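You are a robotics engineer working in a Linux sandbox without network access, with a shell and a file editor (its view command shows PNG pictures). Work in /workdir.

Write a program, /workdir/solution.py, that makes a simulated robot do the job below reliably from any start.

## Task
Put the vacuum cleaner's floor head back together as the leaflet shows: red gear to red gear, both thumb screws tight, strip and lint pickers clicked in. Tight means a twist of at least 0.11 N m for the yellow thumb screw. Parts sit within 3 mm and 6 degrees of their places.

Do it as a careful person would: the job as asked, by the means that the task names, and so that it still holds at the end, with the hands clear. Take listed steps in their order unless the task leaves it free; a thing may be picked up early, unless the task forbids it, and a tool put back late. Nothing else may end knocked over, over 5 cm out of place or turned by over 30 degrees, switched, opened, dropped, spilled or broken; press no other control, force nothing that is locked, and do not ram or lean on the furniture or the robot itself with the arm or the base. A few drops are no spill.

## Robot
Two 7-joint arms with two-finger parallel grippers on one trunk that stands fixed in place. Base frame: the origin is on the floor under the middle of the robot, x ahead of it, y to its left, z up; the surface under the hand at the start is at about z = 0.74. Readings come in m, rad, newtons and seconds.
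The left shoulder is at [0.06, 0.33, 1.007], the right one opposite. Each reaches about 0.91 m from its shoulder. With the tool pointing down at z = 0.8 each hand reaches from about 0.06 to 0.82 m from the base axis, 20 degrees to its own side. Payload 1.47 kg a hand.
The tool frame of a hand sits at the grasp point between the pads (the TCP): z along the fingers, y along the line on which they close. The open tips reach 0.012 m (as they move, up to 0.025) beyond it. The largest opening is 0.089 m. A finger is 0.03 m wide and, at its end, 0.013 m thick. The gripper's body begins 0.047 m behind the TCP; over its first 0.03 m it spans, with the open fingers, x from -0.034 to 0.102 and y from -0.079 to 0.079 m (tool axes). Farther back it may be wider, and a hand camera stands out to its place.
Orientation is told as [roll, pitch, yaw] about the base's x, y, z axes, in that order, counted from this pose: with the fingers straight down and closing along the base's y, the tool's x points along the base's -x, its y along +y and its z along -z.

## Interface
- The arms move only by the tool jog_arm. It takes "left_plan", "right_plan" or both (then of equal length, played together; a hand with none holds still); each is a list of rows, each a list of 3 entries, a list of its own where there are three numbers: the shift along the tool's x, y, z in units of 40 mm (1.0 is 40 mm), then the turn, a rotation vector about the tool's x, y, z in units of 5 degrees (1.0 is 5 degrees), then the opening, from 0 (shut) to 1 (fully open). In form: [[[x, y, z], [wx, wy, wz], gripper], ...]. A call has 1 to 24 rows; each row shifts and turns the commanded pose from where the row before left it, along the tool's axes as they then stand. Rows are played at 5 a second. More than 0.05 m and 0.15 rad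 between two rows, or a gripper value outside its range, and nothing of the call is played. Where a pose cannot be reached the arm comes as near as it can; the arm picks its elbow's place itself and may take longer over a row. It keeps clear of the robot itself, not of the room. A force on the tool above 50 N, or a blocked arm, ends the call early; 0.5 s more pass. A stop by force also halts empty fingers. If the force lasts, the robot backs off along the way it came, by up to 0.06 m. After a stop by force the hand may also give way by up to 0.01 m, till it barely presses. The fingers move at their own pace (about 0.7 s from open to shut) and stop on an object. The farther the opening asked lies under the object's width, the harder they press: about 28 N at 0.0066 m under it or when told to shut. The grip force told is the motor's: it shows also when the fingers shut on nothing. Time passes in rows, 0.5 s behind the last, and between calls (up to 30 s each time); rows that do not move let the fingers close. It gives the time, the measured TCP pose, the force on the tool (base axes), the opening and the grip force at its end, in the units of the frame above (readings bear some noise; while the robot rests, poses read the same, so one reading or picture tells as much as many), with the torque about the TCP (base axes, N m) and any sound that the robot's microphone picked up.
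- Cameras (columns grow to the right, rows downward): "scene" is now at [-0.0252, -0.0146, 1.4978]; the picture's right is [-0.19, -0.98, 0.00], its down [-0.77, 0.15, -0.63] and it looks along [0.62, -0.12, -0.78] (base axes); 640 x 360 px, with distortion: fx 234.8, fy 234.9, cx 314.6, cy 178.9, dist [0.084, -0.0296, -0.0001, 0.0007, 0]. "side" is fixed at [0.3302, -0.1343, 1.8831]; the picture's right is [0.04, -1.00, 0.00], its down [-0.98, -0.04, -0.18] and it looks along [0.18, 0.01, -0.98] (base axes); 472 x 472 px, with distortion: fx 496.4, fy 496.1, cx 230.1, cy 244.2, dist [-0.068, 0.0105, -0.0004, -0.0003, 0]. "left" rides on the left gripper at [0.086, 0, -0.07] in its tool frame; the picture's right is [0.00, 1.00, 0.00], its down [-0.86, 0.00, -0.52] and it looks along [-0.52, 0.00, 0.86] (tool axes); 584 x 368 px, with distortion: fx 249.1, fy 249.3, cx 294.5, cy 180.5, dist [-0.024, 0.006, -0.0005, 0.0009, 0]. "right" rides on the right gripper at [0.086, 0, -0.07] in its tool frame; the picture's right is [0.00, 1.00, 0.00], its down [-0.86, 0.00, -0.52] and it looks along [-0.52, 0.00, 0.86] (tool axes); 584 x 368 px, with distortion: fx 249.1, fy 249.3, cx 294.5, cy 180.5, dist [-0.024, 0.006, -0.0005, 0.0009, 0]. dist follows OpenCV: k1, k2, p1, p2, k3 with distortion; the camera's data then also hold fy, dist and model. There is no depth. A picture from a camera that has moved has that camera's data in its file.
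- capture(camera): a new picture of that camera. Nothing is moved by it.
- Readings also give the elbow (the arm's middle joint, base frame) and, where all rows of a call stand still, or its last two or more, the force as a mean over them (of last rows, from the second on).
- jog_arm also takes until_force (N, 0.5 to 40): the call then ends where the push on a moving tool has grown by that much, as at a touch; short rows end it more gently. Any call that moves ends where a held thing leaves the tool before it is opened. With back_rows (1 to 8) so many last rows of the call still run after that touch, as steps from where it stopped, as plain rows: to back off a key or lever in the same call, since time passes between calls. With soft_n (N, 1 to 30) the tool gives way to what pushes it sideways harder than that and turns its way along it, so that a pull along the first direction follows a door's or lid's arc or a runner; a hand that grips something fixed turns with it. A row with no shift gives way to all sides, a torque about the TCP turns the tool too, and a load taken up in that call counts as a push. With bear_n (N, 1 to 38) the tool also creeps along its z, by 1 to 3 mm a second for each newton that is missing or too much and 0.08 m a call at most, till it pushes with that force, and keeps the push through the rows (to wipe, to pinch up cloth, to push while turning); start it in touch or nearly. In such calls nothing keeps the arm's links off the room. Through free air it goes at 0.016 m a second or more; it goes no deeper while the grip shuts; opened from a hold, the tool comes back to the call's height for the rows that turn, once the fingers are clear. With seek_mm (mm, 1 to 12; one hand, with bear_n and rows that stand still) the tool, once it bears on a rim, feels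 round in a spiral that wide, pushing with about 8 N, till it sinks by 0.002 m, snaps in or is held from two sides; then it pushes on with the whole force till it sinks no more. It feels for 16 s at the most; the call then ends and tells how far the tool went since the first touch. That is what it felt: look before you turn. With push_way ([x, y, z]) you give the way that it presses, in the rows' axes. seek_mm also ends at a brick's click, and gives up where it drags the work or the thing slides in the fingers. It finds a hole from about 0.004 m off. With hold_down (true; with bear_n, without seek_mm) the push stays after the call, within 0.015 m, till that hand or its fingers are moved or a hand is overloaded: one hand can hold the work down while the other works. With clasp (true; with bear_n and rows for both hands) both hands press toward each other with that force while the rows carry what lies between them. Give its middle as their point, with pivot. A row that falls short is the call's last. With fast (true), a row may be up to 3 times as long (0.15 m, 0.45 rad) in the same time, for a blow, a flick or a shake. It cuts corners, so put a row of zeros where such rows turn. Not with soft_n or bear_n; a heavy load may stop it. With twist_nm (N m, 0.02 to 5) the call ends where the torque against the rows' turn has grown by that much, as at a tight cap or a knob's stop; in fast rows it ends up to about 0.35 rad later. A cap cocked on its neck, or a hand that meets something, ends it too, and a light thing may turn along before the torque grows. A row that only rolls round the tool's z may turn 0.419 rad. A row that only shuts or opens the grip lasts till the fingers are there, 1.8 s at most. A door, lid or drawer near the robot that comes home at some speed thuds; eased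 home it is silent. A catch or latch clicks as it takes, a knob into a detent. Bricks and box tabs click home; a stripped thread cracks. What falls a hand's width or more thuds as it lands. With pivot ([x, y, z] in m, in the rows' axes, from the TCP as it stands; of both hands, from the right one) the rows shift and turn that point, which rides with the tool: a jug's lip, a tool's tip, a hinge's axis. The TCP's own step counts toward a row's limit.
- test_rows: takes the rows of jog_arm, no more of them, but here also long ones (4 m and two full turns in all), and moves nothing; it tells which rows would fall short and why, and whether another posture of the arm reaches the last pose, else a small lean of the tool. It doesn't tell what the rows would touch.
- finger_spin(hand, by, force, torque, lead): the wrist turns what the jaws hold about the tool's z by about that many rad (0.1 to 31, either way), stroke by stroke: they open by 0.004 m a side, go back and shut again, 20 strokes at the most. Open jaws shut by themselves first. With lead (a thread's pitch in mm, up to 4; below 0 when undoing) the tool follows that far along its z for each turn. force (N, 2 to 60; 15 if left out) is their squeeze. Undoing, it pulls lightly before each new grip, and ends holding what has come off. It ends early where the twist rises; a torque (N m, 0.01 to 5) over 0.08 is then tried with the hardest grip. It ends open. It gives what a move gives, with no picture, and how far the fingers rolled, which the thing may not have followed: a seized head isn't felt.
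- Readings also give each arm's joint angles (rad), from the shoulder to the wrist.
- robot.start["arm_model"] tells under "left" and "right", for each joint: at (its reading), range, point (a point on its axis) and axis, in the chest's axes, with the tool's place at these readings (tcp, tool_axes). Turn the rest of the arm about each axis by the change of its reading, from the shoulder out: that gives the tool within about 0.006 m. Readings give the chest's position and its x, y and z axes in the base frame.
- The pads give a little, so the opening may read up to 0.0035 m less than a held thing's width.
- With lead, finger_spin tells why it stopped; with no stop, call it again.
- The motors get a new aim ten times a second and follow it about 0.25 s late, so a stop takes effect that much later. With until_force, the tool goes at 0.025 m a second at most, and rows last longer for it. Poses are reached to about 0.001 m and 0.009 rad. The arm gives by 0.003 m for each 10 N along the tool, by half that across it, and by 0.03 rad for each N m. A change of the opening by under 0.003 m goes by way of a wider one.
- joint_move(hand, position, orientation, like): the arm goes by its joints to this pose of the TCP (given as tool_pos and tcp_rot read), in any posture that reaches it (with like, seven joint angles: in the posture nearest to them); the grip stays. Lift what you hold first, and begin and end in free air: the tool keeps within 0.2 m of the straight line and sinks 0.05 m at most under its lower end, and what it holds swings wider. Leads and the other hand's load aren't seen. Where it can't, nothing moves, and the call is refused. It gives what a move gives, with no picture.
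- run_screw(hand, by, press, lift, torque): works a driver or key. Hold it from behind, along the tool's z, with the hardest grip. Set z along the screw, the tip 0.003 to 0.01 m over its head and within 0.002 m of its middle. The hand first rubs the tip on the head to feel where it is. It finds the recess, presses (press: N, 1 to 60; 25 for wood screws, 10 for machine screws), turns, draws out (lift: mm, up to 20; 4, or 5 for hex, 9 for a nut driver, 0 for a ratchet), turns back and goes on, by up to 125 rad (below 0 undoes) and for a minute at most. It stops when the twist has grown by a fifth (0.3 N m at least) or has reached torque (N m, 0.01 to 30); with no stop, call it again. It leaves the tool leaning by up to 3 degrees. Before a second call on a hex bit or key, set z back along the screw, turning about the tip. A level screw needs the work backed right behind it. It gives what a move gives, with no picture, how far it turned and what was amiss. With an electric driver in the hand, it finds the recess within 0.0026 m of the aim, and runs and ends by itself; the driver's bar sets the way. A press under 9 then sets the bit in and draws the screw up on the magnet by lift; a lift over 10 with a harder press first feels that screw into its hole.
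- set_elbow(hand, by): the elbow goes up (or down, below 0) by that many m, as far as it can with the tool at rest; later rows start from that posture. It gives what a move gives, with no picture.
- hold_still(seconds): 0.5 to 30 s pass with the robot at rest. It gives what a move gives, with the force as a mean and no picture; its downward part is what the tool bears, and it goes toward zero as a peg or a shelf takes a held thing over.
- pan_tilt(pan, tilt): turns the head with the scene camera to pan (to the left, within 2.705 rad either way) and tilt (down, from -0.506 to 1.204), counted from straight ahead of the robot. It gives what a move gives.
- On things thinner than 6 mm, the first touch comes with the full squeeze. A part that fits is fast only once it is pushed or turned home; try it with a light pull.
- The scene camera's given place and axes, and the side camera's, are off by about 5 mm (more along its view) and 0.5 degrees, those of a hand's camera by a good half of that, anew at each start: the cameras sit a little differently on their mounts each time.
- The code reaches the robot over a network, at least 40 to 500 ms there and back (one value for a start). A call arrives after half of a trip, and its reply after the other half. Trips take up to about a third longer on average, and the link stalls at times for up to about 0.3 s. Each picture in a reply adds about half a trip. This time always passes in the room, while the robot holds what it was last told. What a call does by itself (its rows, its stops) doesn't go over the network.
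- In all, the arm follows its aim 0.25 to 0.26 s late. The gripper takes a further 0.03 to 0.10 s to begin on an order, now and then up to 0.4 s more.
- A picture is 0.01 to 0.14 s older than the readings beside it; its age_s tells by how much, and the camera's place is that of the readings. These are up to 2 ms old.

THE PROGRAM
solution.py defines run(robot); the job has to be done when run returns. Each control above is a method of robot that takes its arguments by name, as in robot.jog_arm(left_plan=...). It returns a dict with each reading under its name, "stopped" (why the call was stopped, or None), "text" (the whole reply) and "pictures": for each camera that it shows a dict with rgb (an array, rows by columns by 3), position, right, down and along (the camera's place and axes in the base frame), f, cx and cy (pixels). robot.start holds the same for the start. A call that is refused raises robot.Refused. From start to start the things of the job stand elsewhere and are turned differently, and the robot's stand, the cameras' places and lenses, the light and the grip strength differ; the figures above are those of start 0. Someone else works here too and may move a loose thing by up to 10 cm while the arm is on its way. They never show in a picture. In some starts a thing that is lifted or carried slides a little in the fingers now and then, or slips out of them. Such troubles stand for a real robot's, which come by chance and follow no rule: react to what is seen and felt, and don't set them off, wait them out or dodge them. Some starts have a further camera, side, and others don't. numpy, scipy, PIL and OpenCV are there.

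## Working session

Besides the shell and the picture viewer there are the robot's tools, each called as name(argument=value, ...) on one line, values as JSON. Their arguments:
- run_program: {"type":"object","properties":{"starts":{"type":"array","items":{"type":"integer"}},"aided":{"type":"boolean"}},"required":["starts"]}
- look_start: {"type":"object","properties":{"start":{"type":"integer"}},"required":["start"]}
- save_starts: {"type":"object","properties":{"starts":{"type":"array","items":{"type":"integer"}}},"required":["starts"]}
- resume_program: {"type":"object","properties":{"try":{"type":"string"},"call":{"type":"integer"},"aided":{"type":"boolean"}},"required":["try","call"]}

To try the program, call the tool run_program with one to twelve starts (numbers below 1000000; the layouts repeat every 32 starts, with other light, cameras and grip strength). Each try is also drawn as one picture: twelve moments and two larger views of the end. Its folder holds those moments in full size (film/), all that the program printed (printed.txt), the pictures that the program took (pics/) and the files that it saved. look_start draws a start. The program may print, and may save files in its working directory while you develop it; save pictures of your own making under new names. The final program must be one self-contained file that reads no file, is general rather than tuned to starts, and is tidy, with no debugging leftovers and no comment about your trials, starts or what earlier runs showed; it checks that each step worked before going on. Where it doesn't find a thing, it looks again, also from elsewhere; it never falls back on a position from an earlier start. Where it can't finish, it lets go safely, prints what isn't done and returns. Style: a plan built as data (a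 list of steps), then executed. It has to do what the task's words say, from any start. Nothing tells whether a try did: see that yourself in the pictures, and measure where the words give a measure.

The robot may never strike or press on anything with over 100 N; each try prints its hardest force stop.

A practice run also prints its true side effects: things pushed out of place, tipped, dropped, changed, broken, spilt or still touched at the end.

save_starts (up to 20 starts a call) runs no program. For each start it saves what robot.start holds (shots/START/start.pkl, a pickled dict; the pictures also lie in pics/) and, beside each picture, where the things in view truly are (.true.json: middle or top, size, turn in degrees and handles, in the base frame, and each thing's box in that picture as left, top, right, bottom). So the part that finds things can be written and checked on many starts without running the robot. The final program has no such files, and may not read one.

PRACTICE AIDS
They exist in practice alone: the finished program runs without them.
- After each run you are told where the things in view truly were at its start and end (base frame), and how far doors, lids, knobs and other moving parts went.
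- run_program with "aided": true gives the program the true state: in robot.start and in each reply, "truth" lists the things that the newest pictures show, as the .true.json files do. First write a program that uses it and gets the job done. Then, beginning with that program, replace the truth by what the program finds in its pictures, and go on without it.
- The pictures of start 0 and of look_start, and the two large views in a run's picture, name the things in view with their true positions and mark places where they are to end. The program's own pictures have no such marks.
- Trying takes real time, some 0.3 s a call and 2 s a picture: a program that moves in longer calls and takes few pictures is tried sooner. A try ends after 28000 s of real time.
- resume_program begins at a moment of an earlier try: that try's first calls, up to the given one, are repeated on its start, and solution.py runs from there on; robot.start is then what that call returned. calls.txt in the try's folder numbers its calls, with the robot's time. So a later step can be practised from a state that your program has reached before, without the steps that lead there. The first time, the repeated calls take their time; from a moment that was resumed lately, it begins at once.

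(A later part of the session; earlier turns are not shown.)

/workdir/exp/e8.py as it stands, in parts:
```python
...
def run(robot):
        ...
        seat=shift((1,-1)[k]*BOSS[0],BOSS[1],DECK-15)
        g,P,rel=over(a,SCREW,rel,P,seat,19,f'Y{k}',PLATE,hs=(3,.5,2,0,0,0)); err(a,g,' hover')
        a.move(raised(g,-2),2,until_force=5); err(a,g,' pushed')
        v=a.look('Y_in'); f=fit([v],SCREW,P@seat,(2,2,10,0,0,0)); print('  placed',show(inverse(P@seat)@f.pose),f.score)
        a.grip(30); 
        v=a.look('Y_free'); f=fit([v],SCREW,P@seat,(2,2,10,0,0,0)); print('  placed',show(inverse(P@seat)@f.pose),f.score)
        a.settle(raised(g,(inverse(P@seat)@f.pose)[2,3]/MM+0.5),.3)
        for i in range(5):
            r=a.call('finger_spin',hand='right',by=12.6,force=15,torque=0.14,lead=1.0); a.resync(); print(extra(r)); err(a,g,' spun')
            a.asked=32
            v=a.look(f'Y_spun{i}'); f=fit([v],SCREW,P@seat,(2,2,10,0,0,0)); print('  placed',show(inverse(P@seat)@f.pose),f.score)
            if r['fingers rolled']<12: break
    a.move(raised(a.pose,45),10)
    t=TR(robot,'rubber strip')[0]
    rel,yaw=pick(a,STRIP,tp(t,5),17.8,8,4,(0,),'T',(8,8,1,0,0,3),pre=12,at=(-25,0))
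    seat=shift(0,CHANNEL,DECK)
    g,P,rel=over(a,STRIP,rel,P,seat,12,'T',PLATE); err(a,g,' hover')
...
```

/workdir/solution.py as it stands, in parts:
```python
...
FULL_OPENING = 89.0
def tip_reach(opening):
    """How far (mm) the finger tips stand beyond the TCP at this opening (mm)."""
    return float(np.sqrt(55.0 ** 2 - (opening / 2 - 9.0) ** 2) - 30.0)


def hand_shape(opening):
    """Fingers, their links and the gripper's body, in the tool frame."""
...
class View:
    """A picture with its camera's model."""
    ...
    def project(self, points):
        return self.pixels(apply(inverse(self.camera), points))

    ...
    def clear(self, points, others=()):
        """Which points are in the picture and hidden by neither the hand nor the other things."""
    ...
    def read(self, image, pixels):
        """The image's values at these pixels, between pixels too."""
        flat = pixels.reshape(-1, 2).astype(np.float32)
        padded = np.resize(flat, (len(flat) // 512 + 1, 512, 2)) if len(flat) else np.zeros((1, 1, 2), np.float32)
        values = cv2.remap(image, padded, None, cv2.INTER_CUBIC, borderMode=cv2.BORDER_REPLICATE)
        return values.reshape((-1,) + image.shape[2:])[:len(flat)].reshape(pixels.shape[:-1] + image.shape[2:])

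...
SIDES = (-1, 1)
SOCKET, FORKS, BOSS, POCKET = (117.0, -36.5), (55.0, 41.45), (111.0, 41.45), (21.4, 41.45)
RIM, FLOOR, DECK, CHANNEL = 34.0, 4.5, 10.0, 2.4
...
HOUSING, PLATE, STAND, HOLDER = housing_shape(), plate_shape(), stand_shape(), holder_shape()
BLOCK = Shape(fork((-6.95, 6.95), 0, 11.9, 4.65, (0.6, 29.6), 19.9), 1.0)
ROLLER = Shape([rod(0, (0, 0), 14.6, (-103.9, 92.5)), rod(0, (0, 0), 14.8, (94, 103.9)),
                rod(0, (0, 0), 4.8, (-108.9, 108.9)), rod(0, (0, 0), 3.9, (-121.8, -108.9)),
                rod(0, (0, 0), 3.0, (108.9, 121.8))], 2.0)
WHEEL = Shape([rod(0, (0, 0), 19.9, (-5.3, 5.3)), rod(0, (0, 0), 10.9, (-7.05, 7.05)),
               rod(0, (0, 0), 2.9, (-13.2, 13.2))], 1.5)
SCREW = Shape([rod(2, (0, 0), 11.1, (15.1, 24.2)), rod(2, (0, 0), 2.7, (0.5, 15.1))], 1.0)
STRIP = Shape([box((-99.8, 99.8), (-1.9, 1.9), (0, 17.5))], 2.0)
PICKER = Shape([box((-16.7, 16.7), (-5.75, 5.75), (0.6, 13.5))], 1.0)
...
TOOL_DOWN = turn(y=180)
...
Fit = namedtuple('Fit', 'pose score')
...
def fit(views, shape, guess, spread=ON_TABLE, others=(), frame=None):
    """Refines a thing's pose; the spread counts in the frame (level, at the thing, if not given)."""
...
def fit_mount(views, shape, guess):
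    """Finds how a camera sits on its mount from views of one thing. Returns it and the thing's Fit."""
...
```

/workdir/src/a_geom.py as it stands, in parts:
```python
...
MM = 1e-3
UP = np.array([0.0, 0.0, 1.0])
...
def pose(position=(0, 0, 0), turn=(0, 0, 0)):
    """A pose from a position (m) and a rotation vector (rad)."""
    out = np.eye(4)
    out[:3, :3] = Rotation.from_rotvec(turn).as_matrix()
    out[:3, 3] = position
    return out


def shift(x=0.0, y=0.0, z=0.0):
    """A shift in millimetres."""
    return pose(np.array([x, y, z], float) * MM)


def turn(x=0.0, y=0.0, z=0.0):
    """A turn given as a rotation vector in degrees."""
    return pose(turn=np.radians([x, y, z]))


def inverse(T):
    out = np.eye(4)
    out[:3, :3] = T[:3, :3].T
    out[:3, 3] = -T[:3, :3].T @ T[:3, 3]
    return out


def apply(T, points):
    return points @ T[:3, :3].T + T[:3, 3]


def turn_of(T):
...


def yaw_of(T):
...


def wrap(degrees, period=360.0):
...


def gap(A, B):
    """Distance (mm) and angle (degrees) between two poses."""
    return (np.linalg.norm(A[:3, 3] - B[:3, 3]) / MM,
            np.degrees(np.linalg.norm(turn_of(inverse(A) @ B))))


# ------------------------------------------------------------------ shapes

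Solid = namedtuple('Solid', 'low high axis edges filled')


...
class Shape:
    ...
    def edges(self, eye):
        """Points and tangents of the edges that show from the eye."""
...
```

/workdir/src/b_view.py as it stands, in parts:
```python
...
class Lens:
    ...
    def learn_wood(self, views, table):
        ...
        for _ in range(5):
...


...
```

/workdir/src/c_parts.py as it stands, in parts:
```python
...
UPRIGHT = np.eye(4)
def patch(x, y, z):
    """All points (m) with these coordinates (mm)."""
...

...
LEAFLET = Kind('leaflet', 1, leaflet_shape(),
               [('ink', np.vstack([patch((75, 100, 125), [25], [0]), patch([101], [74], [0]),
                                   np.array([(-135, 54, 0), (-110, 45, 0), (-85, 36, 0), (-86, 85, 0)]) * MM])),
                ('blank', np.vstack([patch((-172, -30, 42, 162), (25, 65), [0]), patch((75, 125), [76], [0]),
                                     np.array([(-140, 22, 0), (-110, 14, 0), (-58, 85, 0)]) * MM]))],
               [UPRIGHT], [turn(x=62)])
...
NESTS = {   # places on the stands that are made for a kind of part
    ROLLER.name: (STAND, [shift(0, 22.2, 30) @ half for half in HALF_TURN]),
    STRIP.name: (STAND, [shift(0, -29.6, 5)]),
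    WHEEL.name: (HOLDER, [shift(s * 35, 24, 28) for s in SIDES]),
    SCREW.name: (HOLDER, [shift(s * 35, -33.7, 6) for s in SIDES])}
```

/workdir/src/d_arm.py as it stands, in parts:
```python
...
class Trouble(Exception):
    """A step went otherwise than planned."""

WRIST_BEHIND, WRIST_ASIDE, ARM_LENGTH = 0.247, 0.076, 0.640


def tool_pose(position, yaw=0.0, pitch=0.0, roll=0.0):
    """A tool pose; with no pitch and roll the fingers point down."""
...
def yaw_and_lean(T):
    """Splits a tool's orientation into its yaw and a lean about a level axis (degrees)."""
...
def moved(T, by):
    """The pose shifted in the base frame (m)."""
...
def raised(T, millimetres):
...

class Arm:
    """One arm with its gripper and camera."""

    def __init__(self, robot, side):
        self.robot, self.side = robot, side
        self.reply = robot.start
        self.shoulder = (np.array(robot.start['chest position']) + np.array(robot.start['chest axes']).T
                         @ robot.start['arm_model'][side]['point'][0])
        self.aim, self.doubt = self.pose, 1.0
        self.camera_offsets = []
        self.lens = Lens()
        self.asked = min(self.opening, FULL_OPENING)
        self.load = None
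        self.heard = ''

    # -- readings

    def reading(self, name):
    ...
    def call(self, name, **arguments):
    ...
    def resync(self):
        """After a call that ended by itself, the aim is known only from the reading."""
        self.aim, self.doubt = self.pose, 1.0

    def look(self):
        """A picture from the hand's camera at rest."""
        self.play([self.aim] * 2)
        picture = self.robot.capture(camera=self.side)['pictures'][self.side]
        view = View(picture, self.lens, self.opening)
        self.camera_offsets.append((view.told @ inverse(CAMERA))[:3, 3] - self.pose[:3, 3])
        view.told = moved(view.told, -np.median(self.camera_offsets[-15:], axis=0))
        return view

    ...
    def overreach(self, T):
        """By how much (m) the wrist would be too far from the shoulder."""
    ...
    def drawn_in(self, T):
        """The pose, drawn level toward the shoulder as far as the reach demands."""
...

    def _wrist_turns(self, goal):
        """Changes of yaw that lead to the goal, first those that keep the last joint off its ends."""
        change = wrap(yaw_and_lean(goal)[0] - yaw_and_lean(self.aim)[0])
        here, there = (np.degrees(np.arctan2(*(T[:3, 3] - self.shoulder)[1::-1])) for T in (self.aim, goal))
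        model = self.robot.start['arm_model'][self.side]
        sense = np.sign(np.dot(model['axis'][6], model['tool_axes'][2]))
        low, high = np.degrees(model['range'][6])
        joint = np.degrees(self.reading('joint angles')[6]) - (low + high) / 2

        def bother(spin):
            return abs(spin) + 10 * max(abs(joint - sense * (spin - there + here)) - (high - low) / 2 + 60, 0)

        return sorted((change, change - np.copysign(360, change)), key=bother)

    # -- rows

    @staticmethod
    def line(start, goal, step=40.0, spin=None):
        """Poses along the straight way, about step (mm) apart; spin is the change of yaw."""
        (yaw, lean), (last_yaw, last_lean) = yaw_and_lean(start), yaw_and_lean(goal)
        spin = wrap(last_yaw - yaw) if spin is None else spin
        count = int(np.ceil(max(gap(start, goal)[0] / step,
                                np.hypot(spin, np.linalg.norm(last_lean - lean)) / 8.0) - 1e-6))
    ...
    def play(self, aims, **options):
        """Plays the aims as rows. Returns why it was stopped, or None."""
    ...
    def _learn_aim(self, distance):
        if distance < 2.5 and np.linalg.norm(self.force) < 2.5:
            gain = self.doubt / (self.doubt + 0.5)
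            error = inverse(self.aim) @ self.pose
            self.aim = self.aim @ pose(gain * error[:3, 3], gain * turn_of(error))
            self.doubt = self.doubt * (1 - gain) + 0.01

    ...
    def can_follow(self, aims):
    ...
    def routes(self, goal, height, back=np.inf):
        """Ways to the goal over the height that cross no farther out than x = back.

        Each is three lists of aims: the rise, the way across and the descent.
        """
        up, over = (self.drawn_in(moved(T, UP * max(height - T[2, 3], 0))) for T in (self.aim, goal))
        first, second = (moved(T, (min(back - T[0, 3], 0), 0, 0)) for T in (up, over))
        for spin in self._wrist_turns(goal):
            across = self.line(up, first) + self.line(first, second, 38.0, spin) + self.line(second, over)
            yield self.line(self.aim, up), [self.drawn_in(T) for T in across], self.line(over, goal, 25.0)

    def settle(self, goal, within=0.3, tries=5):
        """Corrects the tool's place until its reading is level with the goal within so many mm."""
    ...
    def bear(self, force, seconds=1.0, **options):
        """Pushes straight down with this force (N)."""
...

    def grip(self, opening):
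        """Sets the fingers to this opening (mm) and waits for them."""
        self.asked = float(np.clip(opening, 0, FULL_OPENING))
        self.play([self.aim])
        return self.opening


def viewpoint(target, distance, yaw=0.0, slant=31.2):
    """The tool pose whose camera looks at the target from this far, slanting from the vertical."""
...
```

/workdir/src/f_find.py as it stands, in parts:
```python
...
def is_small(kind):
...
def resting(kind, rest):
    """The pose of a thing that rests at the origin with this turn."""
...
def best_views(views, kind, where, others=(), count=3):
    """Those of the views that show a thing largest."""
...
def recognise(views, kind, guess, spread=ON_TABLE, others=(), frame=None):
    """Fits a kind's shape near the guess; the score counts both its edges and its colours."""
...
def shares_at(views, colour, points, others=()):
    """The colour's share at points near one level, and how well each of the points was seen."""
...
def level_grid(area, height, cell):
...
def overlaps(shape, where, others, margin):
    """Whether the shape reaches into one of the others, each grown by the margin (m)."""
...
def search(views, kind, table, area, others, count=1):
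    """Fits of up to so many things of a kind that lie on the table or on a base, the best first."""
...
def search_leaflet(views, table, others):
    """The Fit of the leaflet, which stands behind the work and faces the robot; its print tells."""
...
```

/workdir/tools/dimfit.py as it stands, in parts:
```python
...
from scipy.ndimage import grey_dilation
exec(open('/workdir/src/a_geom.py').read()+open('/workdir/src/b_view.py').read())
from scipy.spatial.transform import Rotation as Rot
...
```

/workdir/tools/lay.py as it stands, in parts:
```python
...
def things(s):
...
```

View /workdir/view/a.png

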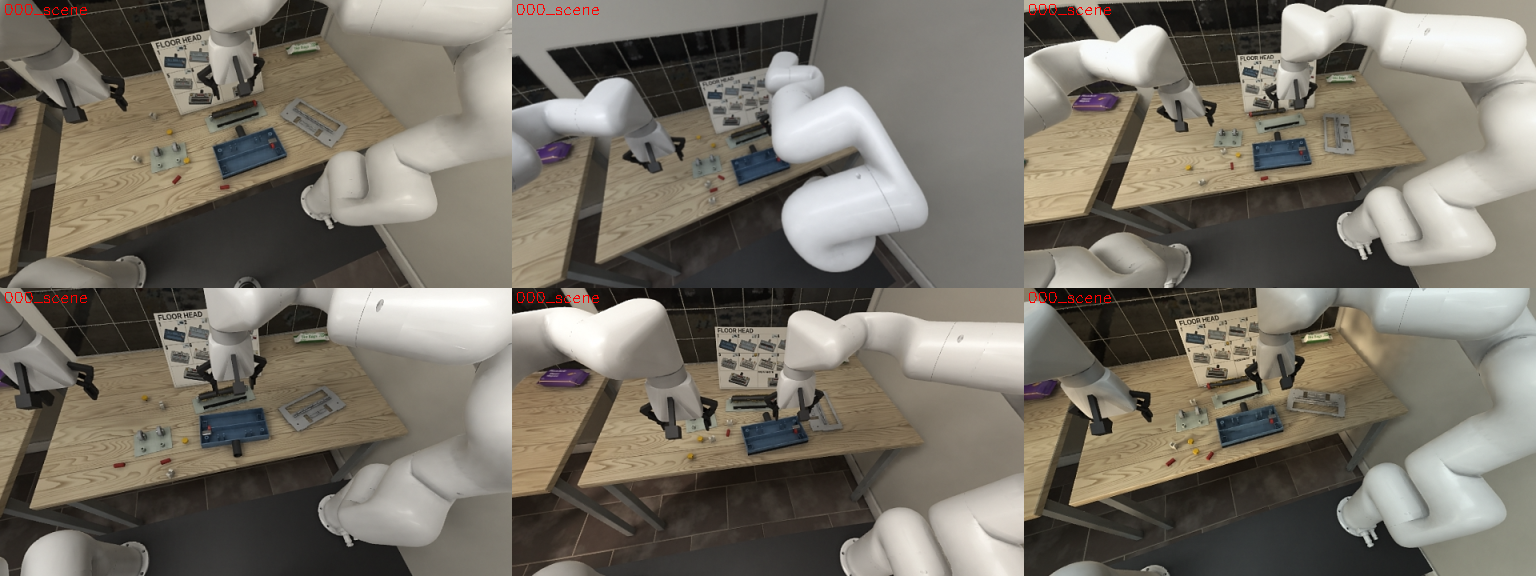

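```bash
cd /workdir && python3 - <<'E'
import re
def sub(f,a,b):
    s=open(f).read(); assert s.count(a)==1,(f,a,s.count(a)); open(f,'w').write(s.replace(a,b))
f='src/a_geom.py'
sub(f,'''            np.degrees(np.linalg.norm(turn_of(inverse(A) @ B))))
''','''            np.degrees(np.linalg.norm(turn_of(inverse(A) @ B))))


def agree(A, B, millimetres, degrees):
    distance, angle = gap(A, B)
    return distance < millimetres and angle < degrees
''')
f='src/d_arm.py'
sub(f,'''WRIST_BEHIND, WRIST_ASIDE, ARM_LENGTH = 0.247, 0.076, 0.640
''','''WRIST_BEHIND, WRIST_ASIDE, ARM_LENGTH = 0.247, 0.076, 0.640
GIVE = np.array([0.15, 0.15, 0.3]) * MM   # how far the arm yields to a newton, along the tool's axes
''')
sub(f,'''class Arm:
''','''def backed(T, millimetres):
    """The tool pose drawn back along its fingers."""
    return T @ shift(z=-millimetres)


class Arm:
''')
sub(f,'''        self.load = None
        self.heard = ''
''','''        self.load = None
        self.heard = ''
        self.shunned = []   # poses that proved out of reach or obstructed
''')
sub(f,'''        """After a call that ended by itself, the aim is known only from the reading."""
        self.aim, self.doubt = self.pose, 1.0
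''','''        """After a call that ended by itself, the aim is known only from the readings."""
        here = self.pose
        self.aim, self.doubt = here @ pose(-GIVE * (self.force @ here[:3, :3])), 1.0
''')
sub(f,"view = View(picture, self.lens, self.opening)","view = View(picture, self.lens, self.opening + (3 if self.load else 0))")
s=open(f).read()
a=s.index("    def _wrist_turns(self, goal):"); b=s.index("    # -- rows")
s=s[:a]+'''    def wrist_spins(self, goal):
        """The two changes of yaw that lead to the goal, each with its bother, the lesser first."""
        change = wrap(yaw_and_lean(goal)[0] - yaw_and_lean(self.aim)[0])
        here, there = (np.degrees(np.arctan2(*(T[:3, 3] - self.shoulder)[1::-1])) for T in (self.aim, goal))
        model = self.robot.start['arm_model'][self.side]
        sense = np.sign(np.dot(model['axis'][6], model['tool_axes'][2]))
        low, high = np.degrees(model['range'][6])
        joint = np.degrees(self.reading('joint angles')[6]) - (low + high) / 2

        def bother(spin):
            spare = (high - low) / 2 - abs(joint - sense * (spin - there + here))
            return abs(spin) + 15 * max(25 - spare, 0)

        return sorted((bother(spin), spin) for spin in (change, change - np.copysign(360, change)))

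'''+s[b:]
open(f,'w').write(s)
sub(f,"for spin in self._wrist_turns(goal):","for _, spin in self.wrist_spins(goal):")
sub(f,"if distance < 2.5 and np.linalg.norm(self.force) < 2.5:","if (distance < 2.5 or self.doubt > 0.3) and np.linalg.norm(self.force) < 2.5:")
sub(f,'''    def grip(self, opening):''','''    def ease(self):
        """Stops pushing."""
        self.move(self.pose)

    def grip(self, opening):''')
E
cat > src/g_plan.py <<'E'


# ------------------------------------------------------------------ choosing hand and grasp

Grasp = namedtuple('Grasp', 'tool width cost rock')       # tool: its pose in the part's frame
Hold = namedtuple('Hold', 'tool stop cost')               # likewise; stop: mm short of the part's place
Move = namedtuple('Move', 'cost arm thing grasp hold')
LEANS = (0, 10, -10, 20, -20, 30, -30, 40)
MOST_LEAN = 45.0
SPARE_OPENING = (14, 8)


def grasps(anchor, width, inset, yaws=(0, 180), leans=LEANS, slides=(0,), cost=0.0):
    """Grasps whose pads cover the anchor, inset mm from their tips, slid and leant along the pads."""
    return [Grasp(shift(*anchor) @ turn(z=yaw) @ turn(y=lean) @ shift(slide, 0, tip_reach(width) - inset) @ TOOL_DOWN,
                  width, cost + abs(lean) / 10 + abs(slide) / 8, np.eye(4))
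            for yaw in yaws for lean in leans for slide in slides]


def off_centre(distance, y, z, width, inset, cost=0.0):
    """Grasps of a long part from which the camera sees its nearer end."""
    return [grasp for side, yaw in ((-1, 0), (1, 180))
            for grasp in grasps((side * distance, y, z), width, inset, [yaw], LEANS[:5], cost=cost)]


def rocked(some, degrees, cost):
    """The grasps made by a hand that leans across the pads, which rock the part to themselves."""
    return [grasp._replace(cost=grasp.cost + cost, rock=turn(x=side * degrees)) for grasp in some for side in SIDES]


SLIDES = (0, 3, -3, 7, -7)
GRASPS = {
    BLOCK.name: (grasps((0, 0, 25), 23.7, 4.3, slides=SLIDES) + grasps((0, 0, 26.5), 23.7, 3, slides=SLIDES, cost=1)
                 + grasps((0, 0, 24), 13.8, 5, (90, 270), slides=SLIDES, cost=2)),
    ROLLER.name: off_centre(42, 0, 0, 29.5, 5) + off_centre(15, 0, 0, 29.5, 5, 2) + off_centre(42, 0, 0, 29.5, 2.5, 2),
    WHEEL.name: grasps((0, 0, 9), 14, 3, (90,), [0]) + grasps((0, 0, 11), 14, 2.5, (90,), [0], cost=2),
    PLATE.name: off_centre(45, CHANNEL, 14.5, 11.5, 3.3) + off_centre(20, CHANNEL, 14.5, 11.5, 3.3, 2),
    SCREW.name: grasps((0, 0, 19.5), 22.4, 3.5, [0], slides=(0, 5, -5)),
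    STRIP.name: (off_centre(25, 0, 14.5, 4, 3.7) + off_centre(0, 0, 14.5, 4, 3.7, 2)
                 + rocked(off_centre(25, 0, 14.5, 4, 3.7), 9, 3)),
    PICKER.name: (grasps((0, 0, 8), 11.8, 3.3, slides=(0, 7, -7)) + grasps((0, 0, 9), 11.8, 1, slides=SLIDES, cost=1.5)
                  + grasps((0, 0, 8), 33.6, 3.3, (90, 270), slides=SLIDES, cost=2))}


def lean_of(tool):
    return np.degrees(np.arccos(np.clip(-tool[2, 2], -1, 1)))


def touches(shape, where, others, margin):
    """Whether a shape comes within the margin (mm) of one of the others."""
    return overlaps(shape, where, others, margin * MM) or any(
        overlaps(other, place, [(shape, where)], margin * MM) for other, place in others)


def hand_fits(tool, opening, table, others, margin):
    hand = hand_shape(round(opening))
    return apply(tool, hand.points)[:, 2].min() > table + 1.5 * MM and not touches(hand, tool, others, margin)


def reachable(arm, kind, where, tool):
    """The like tool poses in a part's frame that the arm reaches, with their costs, cheapest first."""
    found = []
    for alike in kind.alike:
        goal = where @ alike @ tool
        lean = lean_of(goal)
        if lean <= MOST_LEAN and np.linalg.norm((goal[:3, 3] - arm.shoulder)[:2]) > 0.2:
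            spare = -max(arm.overreach(goal), arm.overreach(raised(goal, 25))) / MM
            if spare > 3 and not any(agree(goal, bad, 15, 8) for bad in arm.shunned):
                found.append((lean / 10 + max(25 - spare, 0) / 8 + arm.wrist_spins(goal)[0][0] / 400, alike @ tool))
    return sorted(found, key=lambda pair: pair[0])[:18]


def hold_to_take(thing, width, choices, table, others):
    """The best Hold among the choices that takes the thing, or None; its stop is the opening to come with."""
    best = None
    for cost, tool in choices:
        goal = thing.pose @ tool
        for extra, spare, margin in ((0, SPARE_OPENING[0], 4), (0.3, SPARE_OPENING[0], 1.2), (1, SPARE_OPENING[1], 1.2)):
            if ((best is None or cost + extra < best.cost) and hand_fits(goal, width + spare, table, others, margin)
                    and not touches(hand_shape(round(width + spare)), goal, [thing.body], 0)):
                best = Hold(tool, width + spare, cost + extra)
    return best


def hold_to_place(place, width, choices, let_go, table, others):
    """The best Hold among the choices that brings a part to within let_go mm of a place, or None."""
    best = None
    for cost, tool in choices:
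        for stop in np.linspace(0, let_go, 3 if let_go else 1):
            if (best is None or cost + stop / 8 < best.cost) and hand_fits(
                    raised(place @ tool, stop), width + 2, table, others, 1.0):
                best = Hold(tool, stop, cost + stop / 8)
    return best


def best_move(arms, thing, place, let_go, table, others):
    """The cheapest Move that brings the thing to the place in one go, or None."""
    best = None
    for grasp, arm in itertools.product(sorted(GRASPS[thing.kind.name], key=lambda g: g.cost), arms):
        if best and best.cost < grasp.cost:
            break
        starts = reachable(arm, thing.kind, thing.pose, grasp.rock @ grasp.tool)
        ends = starts and reachable(arm, thing.kind, place, grasp.tool)
        if not ends or (best and best.cost < grasp.cost + starts[0][0] + ends[0][0]):
            continue
        put = hold_to_place(place, grasp.width, ends, let_go, table, others)
        take = put and hold_to_take(thing, grasp.width, starts, table, others)
        if take and (best is None or grasp.cost + take.cost + put.cost < best.cost):
            best = Move(grasp.cost + take.cost + put.cost, arm, thing, grasp, take)
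    return best
E
cat > src/h_bench.py <<'E'


# ------------------------------------------------------------------ the bench and what lies on it

TABLE = 0.74
CARRY = 85 * MM   # hands and loads cross this high over the table
PARKING = {'left': tool_pose((0.28, 0.52, 1.0), 70), 'right': tool_pose((0.32, -0.50, 1.0), -70)}
OVERVIEWS = {     # x and y looked at, distance, slant
    'right': [(0.56, -0.50, 0.38, 12), (0.84, -0.17, 0.47, 45), (0.50, -0.12, 0.38, 12)],
    'left': [(0.52, 0.28, 0.30, 15), (0.72, 0.10, 0.30, 25), (0.40, 0.06, 0.30, 10)]}
MOUNT_VIEWS = [(40, 45), (130, 10), (260, 25), (80, 30), (310, 40), (180, 5)]   # yaw from the arm's line, slant
HUNTING_GROUND = [np.array([x, y, TABLE]) for x in (0.34, 0.54, 0.74) for y in (-0.64, -0.40, -0.16, 0.08, 0.32)]


class Thing:
    """A thing on the bench; a part that is built in has a seat, its pose in the housing's frame."""

    def __init__(self, kind, where, seat=None):
        self.kind, self.pose, self.seat = kind, where, seat

    @property
    def body(self):
        return self.kind.shape, self.pose


class Load:
    """A part in a hand; held is its pose in the tool frame, seen the same as the camera renders it."""

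    def __init__(self, kind, width, held, origin):
        self.kind, self.width, self.origin = kind, width, origin
        self.held, self.seen = held, held

    def _fit(self, view):
        found = fit([view], self.kind.shape, view.tool @ self.seen, (5, 0.4, 5, 0.4, 9, 0.4),
                    frame=view.tool @ shift(z=20))
        return Fit(inverse(view.tool) @ found.pose, found.score)

    def memorise(self, view):
        """Learns how the part looks where it was gripped."""
        self.seen = inverse(view.tool) @ fit([view], self.kind.shape, view.tool @ self.held, (2, 0.4, 2, 0.4, 2, 0.4),
                                             frame=view.tool @ shift(z=20)).pose
        note('memorise', delta(self.seen, self.held))  #dev

    def follow(self, view):
        """Takes in how far the part has slid in the fingers."""
        now, score = self._fit(view)
        points, pixels, normals = view.edges(self.kind.shape, view.tool @ self.seen)
        slid = np.sqrt(np.mean(((view.project(apply(view.tool @ now, points)) - pixels) * normals).sum(axis=1) ** 2))
        note('follow', delta(now, self.seen), 'score %.2f px %.2f' % (score, slid))  #dev
        if score > SURE and slid > 0.8:
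            self.held, self.seen = now @ inverse(self.seen) @ self.held, now


class Bench:
    """Knows where things are, looks for them, and moves the hands among them."""

    def __init__(self, robot):
        self.arms = [Arm(robot, 'right'), Arm(robot, 'left')]
        self.table = TABLE
        self.things, self.overview, self.last_seen = [], [], {}

    def all(self, kind):
        return [thing for thing in self.things if thing.kind is kind]

    def bodies(self, *left_out):
        return [thing.body for thing in self.things if thing not in left_out]

    @property
    def housing(self):
        return self.all(HOUSING)[0]

    @property
    def assembly(self):
        return [thing for thing in self.things if thing.kind is HOUSING or thing.seat is not None]

    def forget(self, thing):
        self.things.remove(thing)
        self.last_seen[thing.kind.name] = thing.pose[:3, 3]

    # -- moving

    def _route(self, arm, goal, opening, beyond):
        """Aims that lead over the things and past the leaflet to the goal, from where beyond is in reach."""
        carried = [(hand_shape(round(max(arm.opening, opening))), np.eye(4))]
        carried += [(arm.load.kind.shape, arm.load.held)] if arm.load else []
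        hang = max(T[2, 3] - apply(T @ held, shape.points)[:, 2].min() for T in (arm.aim, goal) for shape, held in carried)
        leaflets = [leaflet.body for leaflet in self.all(LEAFLET)]
        backs = [np.inf] + [where[0, 3] - room for _, where in leaflets for room in (0.13, 0.24)]
        for margin, back in itertools.product((12, 2), backs):
            for rise, across, descent in arm.routes(goal, self.table + CARRY + hang, back):
                if not any(touches(shape, T @ held, leaflets, margin) for T in across for shape, held in carried) \
                        and arm.can_follow(rise + across + descent + arm.line(goal, beyond)):
                    return rise + across, descent
        arm.shunned.append(beyond)
        raise Trouble(f'the {arm.side} hand finds no way')

    def go(self, arm, goal, opening=None, beyond=None):
        """Brings a hand to the goal, while the other one waits aside."""
        for other in self.arms:
            if other is not arm:
                self.park(other)
        self._travel(arm, goal, opening, beyond)

    def park(self, arm):
        if not agree(arm.aim, PARKING[arm.side], 30, 10):
            self._travel(arm, PARKING[arm.side])

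    def _travel(self, arm, goal, opening=None, beyond=None):
        goal = arm.drawn_in(goal)
        over, descent = self._route(arm, goal, opening or 0, goal if beyond is None else beyond)
        stopped = arm.play(over if opening else over + descent)
        if opening and not stopped:
            arm.asked = opening
            stopped = arm.play(descent + [goal])
        if stopped or not agree(arm.pose, goal, 10, 4):
            raise Trouble(f'the {arm.side} hand was held up on its way: {stopped}')

    def glance(self, arm, target, distance, facing, slant):
        """A view of the target; facing is the camera's yaw from the line that leads there from the shoulder."""
        bearing = np.degrees(np.arctan2(*(target - arm.shoulder)[1::-1]))
        yaw = bearing + facing * (1 if arm.side == 'left' else -1)
        self.go(arm, viewpoint(target, distance, yaw, slant), None if arm.load else FULL_OPENING)
        return arm.look()

    # -- looking

    def look_over(self, arm):
        views = []
        for x, y, distance, slant in OVERVIEWS[arm.side]:
            self.go(arm, viewpoint(np.array([x, y, self.table]), distance, 0, slant), FULL_OPENING)
            views.append(arm.look())
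        arm.lens.learn_wood(views, self.table)
        self.overview += views

    def calibrate(self, arm):
        """Learns how a hand's camera is mounted, and where the housing is, from three sides."""
        views = []
        for facing, slant in MOUNT_VIEWS:
            try:
                views.append(self.glance(arm, self.housing.pose[:3, 3] + 25 * MM * UP, 0.2, facing, slant))
            except Trouble:
                continue
            if len(views) >= 3:
                where, score = fit_mount(views[-3:], HOUSING.shape, self.housing.pose, (10, 10, 1, 0, 0, 3))
                note('mount', arm.side, show(arm.lens.mount), 'H', show(where), '%.2f' % score)  #dev
                if score > 0.55:
                    self.housing.pose = where
                    return
        arm.lens.mount = np.eye(4)
        self.forget(self.housing)
        raise Trouble('the housing does not show as expected')

    def spot(self, kind, views, area):
        """Adds those things of a kind that the views show and that are still missing."""
        base, nests = NESTS.get(kind.name, (None, []))
        found = sorted((recognise(views, kind, thing.pose @ nest, (5, 5, 0, 0, 0, 2), self.bodies())
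                        for thing in self.all(base) for nest in nests), key=lambda f: -f.score)
        self._admit(kind, found)
        missing = kind.count - len(self.all(kind))
        if missing and kind is LEAFLET:
            self._admit(kind, [search_leaflet(views, self.table, self.bodies())])
        elif missing:
            self._admit(kind, search(views, kind, self.table, area, self.bodies(), missing))
        return len(self.all(kind)) == kind.count

    def _admit(self, kind, found):
        for where, score in found:
            note('spot', kind.name, show(where), '%.2f' % score)  #dev
            known = self.all(kind)
            if (score > (0.33 if kind is LEAFLET else SURE) and len(known) < kind.count
                    and all(gap(where, thing.pose)[0] > 10 for thing in known)):
                self.things.append(Thing(kind, where))

    def hunt(self, kind):
        """Looks from ever more places, and from two sides, till all things of a kind are known."""
        near = self.last_seen.get(kind.name, WORK_AREA[0]) * (1, 1, 0) + self.table * UP
        targets = [near] + sorted(HUNTING_GROUND, key=lambda target: np.linalg.norm(target - near))
        distance = 0.23 if is_small(kind) else 0.38
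        for (facing, slant), target in itertools.product(((35, 22), (115, 15)), targets):
            if len(self.all(kind)) == kind.count:
                return
            arm = min(self.arms, key=lambda a: np.linalg.norm((target - a.shoulder)[:2]))
            try:
                view = self.glance(arm, target, distance, facing, 45 if kind is LEAFLET else slant)
            except Trouble:
                continue
            for base in self.all(NESTS.get(kind.name, [None])[0]):
                if best_views([view], base.kind, base.pose) and not self.confirm(base, view):
                    self.spot(base.kind, [view], (base.pose[:3, 3], (0.15, 0.15)))
            self.spot(kind, [view], (target, (0.8 * distance, 0.8 * distance)))
        if len(self.all(kind)) < kind.count:
            raise Trouble(f'no {kind.name} is to be found')

    def confirm(self, thing, view):
        """Refines a loose thing's pose, or forgets the thing if the view doesn't show it there."""
        spread = (9, 9, 0, 0, 0, 10 if is_small(thing.kind) else 3)
        where, score = recognise([view], thing.kind, thing.pose, spread, self.bodies(thing))
        note('confirm', thing.kind.name, delta(where, thing.pose, 1), '%.2f' % score)  #dev
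        if score > SURE:
            thing.pose = where
        else:
            self.forget(thing)
        return score > SURE

    def follow_housing(self, arm, view, spread):
        """Refines the pose of the housing and of all in it. Returns whether it was where expected."""
        top = next((thing for thing in self.assembly if thing.kind is PLATE), self.housing)
        carried = [(arm.load.kind.shape, view.tool @ arm.load.held)] if arm.load else []
        hiding = [thing.body for thing in self.assembly if thing is not top] + carried
        found = recognise([view], top.kind, top.pose, (spread, spread, 0, 0, 0, spread / 3), hiding)
        note('housing', delta(found.pose, top.pose, 1), '%.2f' % found.score)  #dev
        in_place = found.score > SURE
        for facing in () if in_place else (40, 130):
            view = self.glance(arm, top.pose[:3, 3], 0.36, facing, 25)
            found = (search([view], top.kind, top.pose[2, 3], (top.pose[:3, 3], (0.15, 0.15)), []) + [found])[0]
            note('housing sought', delta(found.pose, top.pose, 1), '%.2f' % found.score)  #dev
            if found.score > SURE:
                break
        if found.score <= SURE:
            raise Trouble('the housing is not to be seen')
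        change = found.pose @ inverse(top.pose)
        for thing in self.assembly:
            thing.pose = change @ thing.pose
        return in_place

    def free_spots(self, near):
        """Level poses on bare wood round the housing, the nearest to a point first."""
        middle = self.housing.pose[:3, 3] + (0.07, 0, 0)
        grid = level_grid((middle, (0.12, 0.48)), self.table, 0.03).reshape(-1, 3)
        share, seen = shares_at(self.overview, 'wood', grid[:, None] + patch((-40, 0, 40), (-40, 0, 40), [0]))
        grid = grid[(share * seen).mean(axis=1) > 0.5]
        return [pose(point) for point in grid[np.argsort(np.linalg.norm(grid - near, axis=1))]]
E
cat > src/i_work.py <<'E'


# ------------------------------------------------------------------ handling one part

Seating = namedtuple('Seating', 'kind seats mouth let_go click')
TOUCH, PUSH = 4.0, 10.0   # N
DIRECT = 9.0              # a move that costs more than this goes by way of a stopover, if there is one


def take(bench, move):
    """Picks a thing up as the Move tells."""
    arm, thing, grasp, hold = move.arm, move.thing, move.grasp, move.hold
    goal = thing.pose @ hold.tool
    note('TAKE', thing.kind.name, arm.side, 'cost %.1f lean %.0f' % (move.cost, lean_of(goal)), show(thing.pose))  #dev
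    bench.go(arm, backed(goal, 45), hold.stop, goal)
    if not bench.confirm(thing, arm.look()):
        raise Trouble(f'the {thing.kind.name} is not where it was')
    goal = thing.pose @ hold.tool
    if not hand_fits(goal, hold.stop, bench.table, bench.bodies(thing), 0):
        raise Trouble(f'the {thing.kind.name} needs another grasp')
    arm.settle(backed(goal, 22), 0.7)
    if arm.move(goal, 4, until_force=TOUCH + 1) and gap(arm.pose, goal)[0] > 2.5:
        arm.shunned.append(goal)
        arm.move(backed(goal, 45), 10)
        raise Trouble(f'a finger met something at the {thing.kind.name}')
    arm.settle(goal, 0.4)
    if abs(arm.grip(0) - grasp.width) > 2.5:
        st(arm, 'bad grip')  #dev
        arm.grip(hold.stop)
        arm.move(backed(goal, 45), 10)
        raise Trouble(f'the fingers did not close well on the {thing.kind.name}')
    st(arm, 'shut', goal)  #dev
    error = inverse(arm.pose) @ goal
    held = pose(error[:3, 3] * (1, 0, 1), turn_of(error) * (0, 1, 0)) @ inverse(grasp.tool)
    bench.things.remove(thing)
    arm.load = Load(thing.kind, grasp.width, held, thing.pose)
    arm.load.memorise(arm.look())
    if arm.move(raised(arm.aim, 25), 8):
        raise Trouble(f'the {thing.kind.name} did not come up')


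def has_load(bench, arm):
    """Whether the hand still holds its part; a part that has fallen is noted as lying below."""
    if arm.load and arm.opening < 0.5 * arm.load.width:
        note('DROPPED', arm.load.kind.name, show(arm.pose))  #dev
        bench.last_seen[arm.load.kind.name] = (arm.pose @ arm.load.held)[:3, 3]
        arm.load = None
    return arm.load is not None


def look_at_load(bench, arm):
    view = arm.look()
    if not has_load(bench, arm):
        raise Trouble('the part slipped out of the fingers')
    arm.load.follow(view)
    return view


def carry(bench, arm, place, let_go):
    """Carries the load to well over a place. Returns its turn there and how far short it must stop."""
    load = arm.load
    for _ in range(4):
        choices = reachable(arm, load.kind, place, inverse(load.held))
        hold = hold_to_place(place, load.width, choices, let_go, bench.table, bench.bodies())
        if hold is None:
            break
        goal, alike = place @ hold.tool, hold.tool @ load.held
        lowest = apply(place, load.kind.shape.points)[:, 2].min()
        note('carry', 'lean %.0f stop %.1f' % (lean_of(goal), hold.stop))  #dev
        try:
            bench.go(arm, raised(goal, (bench.table - lowest) / MM + 66), None, goal)
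            return alike, hold.stop
        except Trouble:
            if not any(bad is goal for bad in arm.shunned):
                raise
    raise Trouble(f'the {load.kind.name} cannot be brought to its place as it is held')


def lower(bench, arm, goal, stop):
    """Lowers the load till it touches, or is stop mm over the goal."""
    arm.settle(moved(goal, UP * (arm.aim[2, 3] - goal[2, 3])), 0.25)
    st(arm, 'hover', goal)  #dev
    arm.heard = ''
    arm.move(raised(goal, stop - 1.5), 2, until_force=TOUCH)
    st(arm, 'touch', goal)  #dev
    if not has_load(bench, arm):
        raise Trouble('the part slipped out of the fingers')


def release(bench, arm, thing):
    """Lets go of the load, which is then this thing, and draws the hand back."""
    arm.ease()
    roomy = hand_fits(arm.pose, arm.load.width + 9, bench.table, bench.bodies(), 1.0)
    arm.grip(arm.load.width + (9 if roomy else 4.5))
    arm.load = None
    bench.things.append(thing)
    arm.move(backed(arm.aim, 45), 8)


def set_down(bench, arm, place):
    """Sets the load down loose, on the table or in a nest."""
    load = arm.load
    alike, stop = carry(bench, arm, place, 0)
    look_at_load(bench, arm)
    goal = place @ alike @ inverse(load.held)
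    arm.move(raised(goal, 14), 6, until_force=TOUCH)
    lower(bench, arm, goal, stop - 2)
    release(bench, arm, Thing(load.kind, place))


def line_up(bench, arm, seat, seating):
    """Brings the load to just over the mouth of a seat. Returns the tool's goal and how far short to stop."""
    load = arm.load
    for _ in range(4):
        alike, stop = carry(bench, arm, bench.housing.pose @ seat, seating.let_go)
        planned = bench.housing.pose @ seat @ alike @ inverse(load.held)
        for spread in (9, 3):
            in_place = bench.follow_housing(arm, look_at_load(bench, arm), spread)
            goal = bench.housing.pose @ seat @ alike @ inverse(load.held)
            if not (in_place and agree(goal, planned, 10, 4)):
                break
            if spread == 3:
                return goal, stop
            if arm.play(arm.line(arm.aim, moved(goal, UP * (arm.aim[2, 3] - goal[2, 3])))):
                break
            if arm.move(raised(goal, seating.mouth + 5), 8):
                break
    raise Trouble(f'the {load.kind.name} cannot be lined up')


def insert(bench, arm, seat, seating):
    """Puts the load into a seat, feeling for the way in where it meets a rim."""
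    for reach in (2.5, 3.5, 5.0):
        goal, stop = line_up(bench, arm, seat, seating)
        lower(bench, arm, goal, stop)

        def is_in(slack):
            return 'snap' in arm.heard if seating.click else arm.pose[2, 3] - goal[2, 3] < (slack + 1.3) * MM

        for options in ({}, {'seek_mm': reach}):
            if not is_in(stop):
                arm.bear(PUSH, 1.4, **options)
                st(arm, 'bear', goal)  #dev
        if is_in(seating.let_go):
            part = Thing(seating.kind, bench.housing.pose @ seat, seat)
            release(bench, arm, part)
            return part
        arm.move(raised(arm.pose, seating.mouth + 8), 4)
    raise Trouble(f'the {seating.kind.name} does not go in')


def height_in_seat(bench, arm, part):
    """How far (mm) the view from here shows a part above its seat, or None if it isn't there."""
    view = arm.look()
    bench.follow_housing(arm, view, 6)
    where, score = recognise([view], part.kind, part.pose, (0.4, 0.4, 9, 0.5, 0.5, 0.5), bench.bodies(part))
    note('SEATED', part.kind.name, delta(where, part.pose, 1), '%.2f' % score)  #dev
    return (where[2, 3] - part.pose[2, 3]) / MM if score > 0.3 else None


def stopover(bench, part, place, let_go):
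    """The best Move of a part to a free spot from where it gets to its place, with that spot; or None."""
    kind, others, found = part.kind, bench.bodies(part), []
    base, nests = NESTS.get(kind.name, (None, []))
    spots = [thing.pose @ nest for thing in bench.all(base) for nest in nests]
    spots = [spot for spot in spots if all(gap(spot, thing.pose)[0] > 15 for thing in bench.all(kind))]
    if kind not in (WHEEL, STRIP):
        between = (part.pose[:3, 3] + place[:3, 3]) / 2
        on_table = (spot @ turn(z=yaw_of(place) + yaw) @ resting(kind, UPRIGHT)
                    for spot in bench.free_spots(between) for yaw in (0, 45, 90, 135))
        spots += itertools.islice((spot for spot in on_table if not touches(kind.shape, spot, others, 25)), 0, 60, 3)
    for spot in spots:
        first = best_move(bench.arms, part, spot, 0, bench.table, others)
        second = first and best_move(bench.arms, Thing(kind, spot), place, let_go, bench.table, others)
        if second:
            found.append((second.cost + first.cost / 2, first, spot))
        if len(found) == 4:
            break
    return min(found, key=lambda option: option[0])[1:] if found else None


def put_away(bench, arm):
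    """Frees a hand after trouble: its load goes back to where it came from."""
    arm.resync()
    if has_load(bench, arm):
        arm.shunned.clear()
        set_down(bench, arm, arm.load.origin)


# ------------------------------------------------------------------ the steps

def survey(bench):
    """Finds all things and learns how the cameras are mounted."""
    right, left = bench.arms
    bench.things, bench.overview = [], []
    bench.look_over(right)
    for kind in (HOUSING, LEAFLET):
        if not bench.spot(kind, bench.overview, WORK_AREA):
            bench.hunt(kind)
    bench.calibrate(right)
    bench.forget(bench.all(LEAFLET)[0])
    if not bench.spot(LEAFLET, bench.overview, WORK_AREA):
        bench.hunt(LEAFLET)
    bench.look_over(left)
    bench.calibrate(left)
    kinds = (PLATE, STAND, HOLDER, ROLLER, STRIP, WHEEL, SCREW, PICKER, BLOCK)
    for kind in [kind for kind in kinds if not bench.spot(kind, bench.overview, WORK_AREA)]:
        bench.hunt(kind)
    check_truth(bench)  #dev


def next_move(bench, seating):
    """The part and the seat to go on with, and the Move that joins them (None if no single one does)."""
    parts = bench.all(seating.kind)
    settled = [part for part in parts if part.seat is not None]
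    moves = {}
    for part, (number, seat) in itertools.product(parts, enumerate(seating.seats)):
        if part.seat is not seat:
            moves[part, number] = best_move(bench.arms, part, bench.housing.pose @ seat, seating.let_go,
                                            bench.table, bench.bodies(part, *settled))

    def cost(pair):
        return 0 if pair not in moves else moves[pair].cost + 4 if moves[pair] else 40

    pairs = min((list(zip(parts, order)) for order in itertools.permutations(range(len(parts)))),
                key=lambda some: sum(map(cost, some)))
    part, number = min((pair for pair in pairs if all(one.seat is not seating.seats[pair[1]] for one in settled)), key=cost)
    return part, seating.seats[number], moves[part, number]


def build_in(bench, seating):
    """Fills the seats with parts of one kind."""
    kind = seating.kind
    for _ in range(8):
        bench.hunt(kind)
        if all(part.seat is not None for part in bench.all(kind)):
            return
        part, seat, move = next_move(bench, seating)
        detour = None
        if part.seat is None and (move is None or move.cost > DIRECT):
            detour = stopover(bench, part, bench.housing.pose @ seat, seating.let_go)
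        if detour:
            take(bench, detour[0])
            set_down(bench, detour[0].arm, detour[1])
        elif move:
            take(bench, move)
            part = insert(bench, move.arm, seat, seating)
            height_in_seat(bench, move.arm, part)
        else:
            raise Trouble(f'no hand gets at the {kind.name}')
    raise Trouble(f'the {kind.name} does not stay in its seat')


def tighten(bench, torque):
    """Turns each thumb screw home with this twist (N m)."""
    for screw in bench.all(SCREW):
        tool = shift(z=19.5 + tip_reach(22.4) - 2.0) @ TOOL_DOWN
        cost, arm, tool = min(((cost, arm, choice) for arm in bench.arms
                               for cost, choice in reachable(arm, SCREW, screw.pose, tool)), key=lambda o: o[0])
        bench.go(arm, raised(screw.pose @ tool, 35), 34, screw.pose @ tool)
        for _ in range(7):
            height = height_in_seat(bench, arm, screw)
            if height is None:
                raise Trouble('a thumb screw is not in its hole')
            goal = raised(screw.pose @ turn(z=yaw_and_lean(arm.aim)[0] - yaw_of(screw.pose)) @ shift(z=tool[2, 3] / MM) @ TOOL_DOWN,
                          max(height, -6))
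            arm.settle(raised(goal, 10), 0.5)
            arm.move(goal, 4, until_force=TOUCH)
            arm.settle(goal, 0.3)
            reply = arm.call('finger_spin', hand=arm.side, by=12.6, force=15, torque=torque, lead=1.0)
            arm.resync()
            arm.asked = 34
            st(arm, 'spun', goal)  #dev
            arm.move(raised(arm.aim, 35), 8)
            if 'twist' in (reply['stopped'] or ''):
                height_in_seat(bench, arm, screw)
                break
E
cat > src/z_run.py <<'E'


# ------------------------------------------------------------------ the plan

def pair(x, y, z):
    return [shift(side * x, y, z) for side in SIDES]


ON_PLATE = 27.0 + DECK
PLAN = [   # what, how, and with which figures; seats, mouths and letting go in mm, as the leaflet orders them
    ('find the parts', survey, ()),
    ('bearing blocks into their sockets', build_in, [Seating(BLOCK, pair(*SOCKET, FLOOR), 11.2, 7, False)]),
    ('roller into the blocks, red gear to red gear', build_in, [Seating(ROLLER, [shift(0, SOCKET[1], 28.5)], 10.4, 4, False)]),
    ('wheels into their forks', build_in, [Seating(WHEEL, pair(*FORKS, 30.2), 14.8, 3, False)]),
    ('sole plate onto the housing', build_in, [Seating(PLATE, [shift(z=27)], 15.0, 3, False)]),
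    ('thumb screws into their holes', build_in, [Seating(SCREW, pair(*BOSS, ON_PLATE - 9), 9.0, 4, False)]),
    ('thumb screws tight', tighten, [0.17]),
    ('strip clicked into its channel', build_in, [Seating(STRIP, [shift(0, CHANNEL, ON_PLATE)], 7.7, 0, True)]),
    ('lint pickers clicked into their pockets', build_in, [Seating(PICKER, pair(*POCKET, ON_PLATE), 3.0, 0, True)])]


def attempt(action, *arguments):
    """Whether the action went through without trouble."""
    try:
        action(*arguments)
        return True
    except Trouble as trouble:
        print(f'  {trouble}')
        return False


def carry_out(bench, action, figures):
    for _ in range(6):
        if attempt(action, bench, *figures):
            return True
        for arm in bench.arms:
            attempt(put_away, bench, arm)
    return False


def run(robot):
    bench = Bench(robot)
    dev_start(bench)  #dev
    for number, (title, action, figures) in enumerate(PLAN):
        note('=====', title)  #dev
        if not carry_out(bench, action, figures):
            print('Not done:', '; '.join(step[0] for step in PLAN[number:]))
            break
    else:
        print('The floor head is together.')
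    for arm in bench.arms:
        attempt(bench.park, arm)
    dev_end(bench)  #dev
E
cat > exp/dev.py <<'E'

import pickle,sys,builtins
_LOG=open('log.txt','w'); _T=[0.0]; _LOOKS=[]; _LAST=[None]; _R=[None]
def note(*a): _LOG.write('%6.1f '%_T[0]+' '.join(map(str,a))+'\n'); _LOG.flush()
def print(*a): note('PRINT',*a); builtins.print('%.0f'%_T[0],*a)
def _f(v): return '['+' '.join('%.1f'%x for x in v)+']'
def show(T): return _f(T[:3,3]*1e3)+_f(np.degrees(turn_of(T)))
def delta(A,B,world=0):
    if world: return _f((A[:3,3]-B[:3,3])*1e3)+_f(np.degrees(turn_of(A@inverse(B))))
    return show(shift(z=-20)@A@inverse(B)@shift(z=20))
def st(a,tag='',g=None):
    r=a.reply
    note('  ',tag,delta(a.pose,g,1) if g is not None else show(a.pose),'F',_f(a.force),'w %.1f'%a.opening,[l[:150] for l in r['text'].split('\n') if l and not l.startswith(('t:','left','right','chest','head pan','stopped in row'))] or '', 'STOP' if r['stopped'] else '')
class Spy:
    def __init__(s,r): s.__dict__['r']=r
    def __getattr__(s,k):
        f=getattr(s.r,k)
        if k in('start','Refused'): return f
        def g(**a):
            r=f(**a); _T[0]=r.get('t',_T[0]) or _T[0]
            if k=='capture': _LAST[0]=r
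            if k=='test_rows' and 'would fall short' in r['text']: note('test_rows',r['text'][:260].replace('\n',' | '))
            for l in r['text'].split('\n'):
                if l.startswith('heard'): note('   ',l)
            return r
        return g
_init=Arm.__init__
def _dev_init(self,robot,*a,**k): _init(self,Spy(robot),*a,**k)
Arm.__init__=_dev_init
_look=Arm.look
def _dev_look(self):
    v=_look(self); d={k:x for k,x in _LAST[0]['pictures'][self.side].items() if k!='rgb'}
    b=_R[0]
    d.update(told=v.told,side=self.side,opening=self.opening+(3 if self.load else 0),t=_T[0],mount=self.lens.mount,wood=self.lens.wood,things=[(t.kind.name,t.pose,t.seat) for t in b.things],load=self.load and (self.load.kind.name,self.load.held,self.load.seen),truth=_LAST[0].get('truth'))
    note('look #%d'%len(_LOOKS),self.side); _LOOKS.append(d); pickle.dump(_LOOKS,open('looks.pkl','wb'))
    return v
Arm.look=_dev_look
def dev_start(b): _R[0]=b
def check_truth(b): pass
def dev_end(b): note('END',[(t.kind.name,show(t.pose)) for t in b.things if t.kind is HOUSING])
E
cat > mk.sh <<'E'
#!/bin/bash
# mk.sh [final] [extra.py]
cd /workdir
if [ "$1" = final ]; then cat src/[a-z]_*.py | grep -v '#dev$' > solution.py
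else cat src/[a-z]_*.py exp/dev.py $1 > solution.py; fi
(cd /tmp; python3 -c "exec(open('/workdir/solution.py').read())"); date
E
./mk.sh
```

```text
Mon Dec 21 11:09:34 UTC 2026
```

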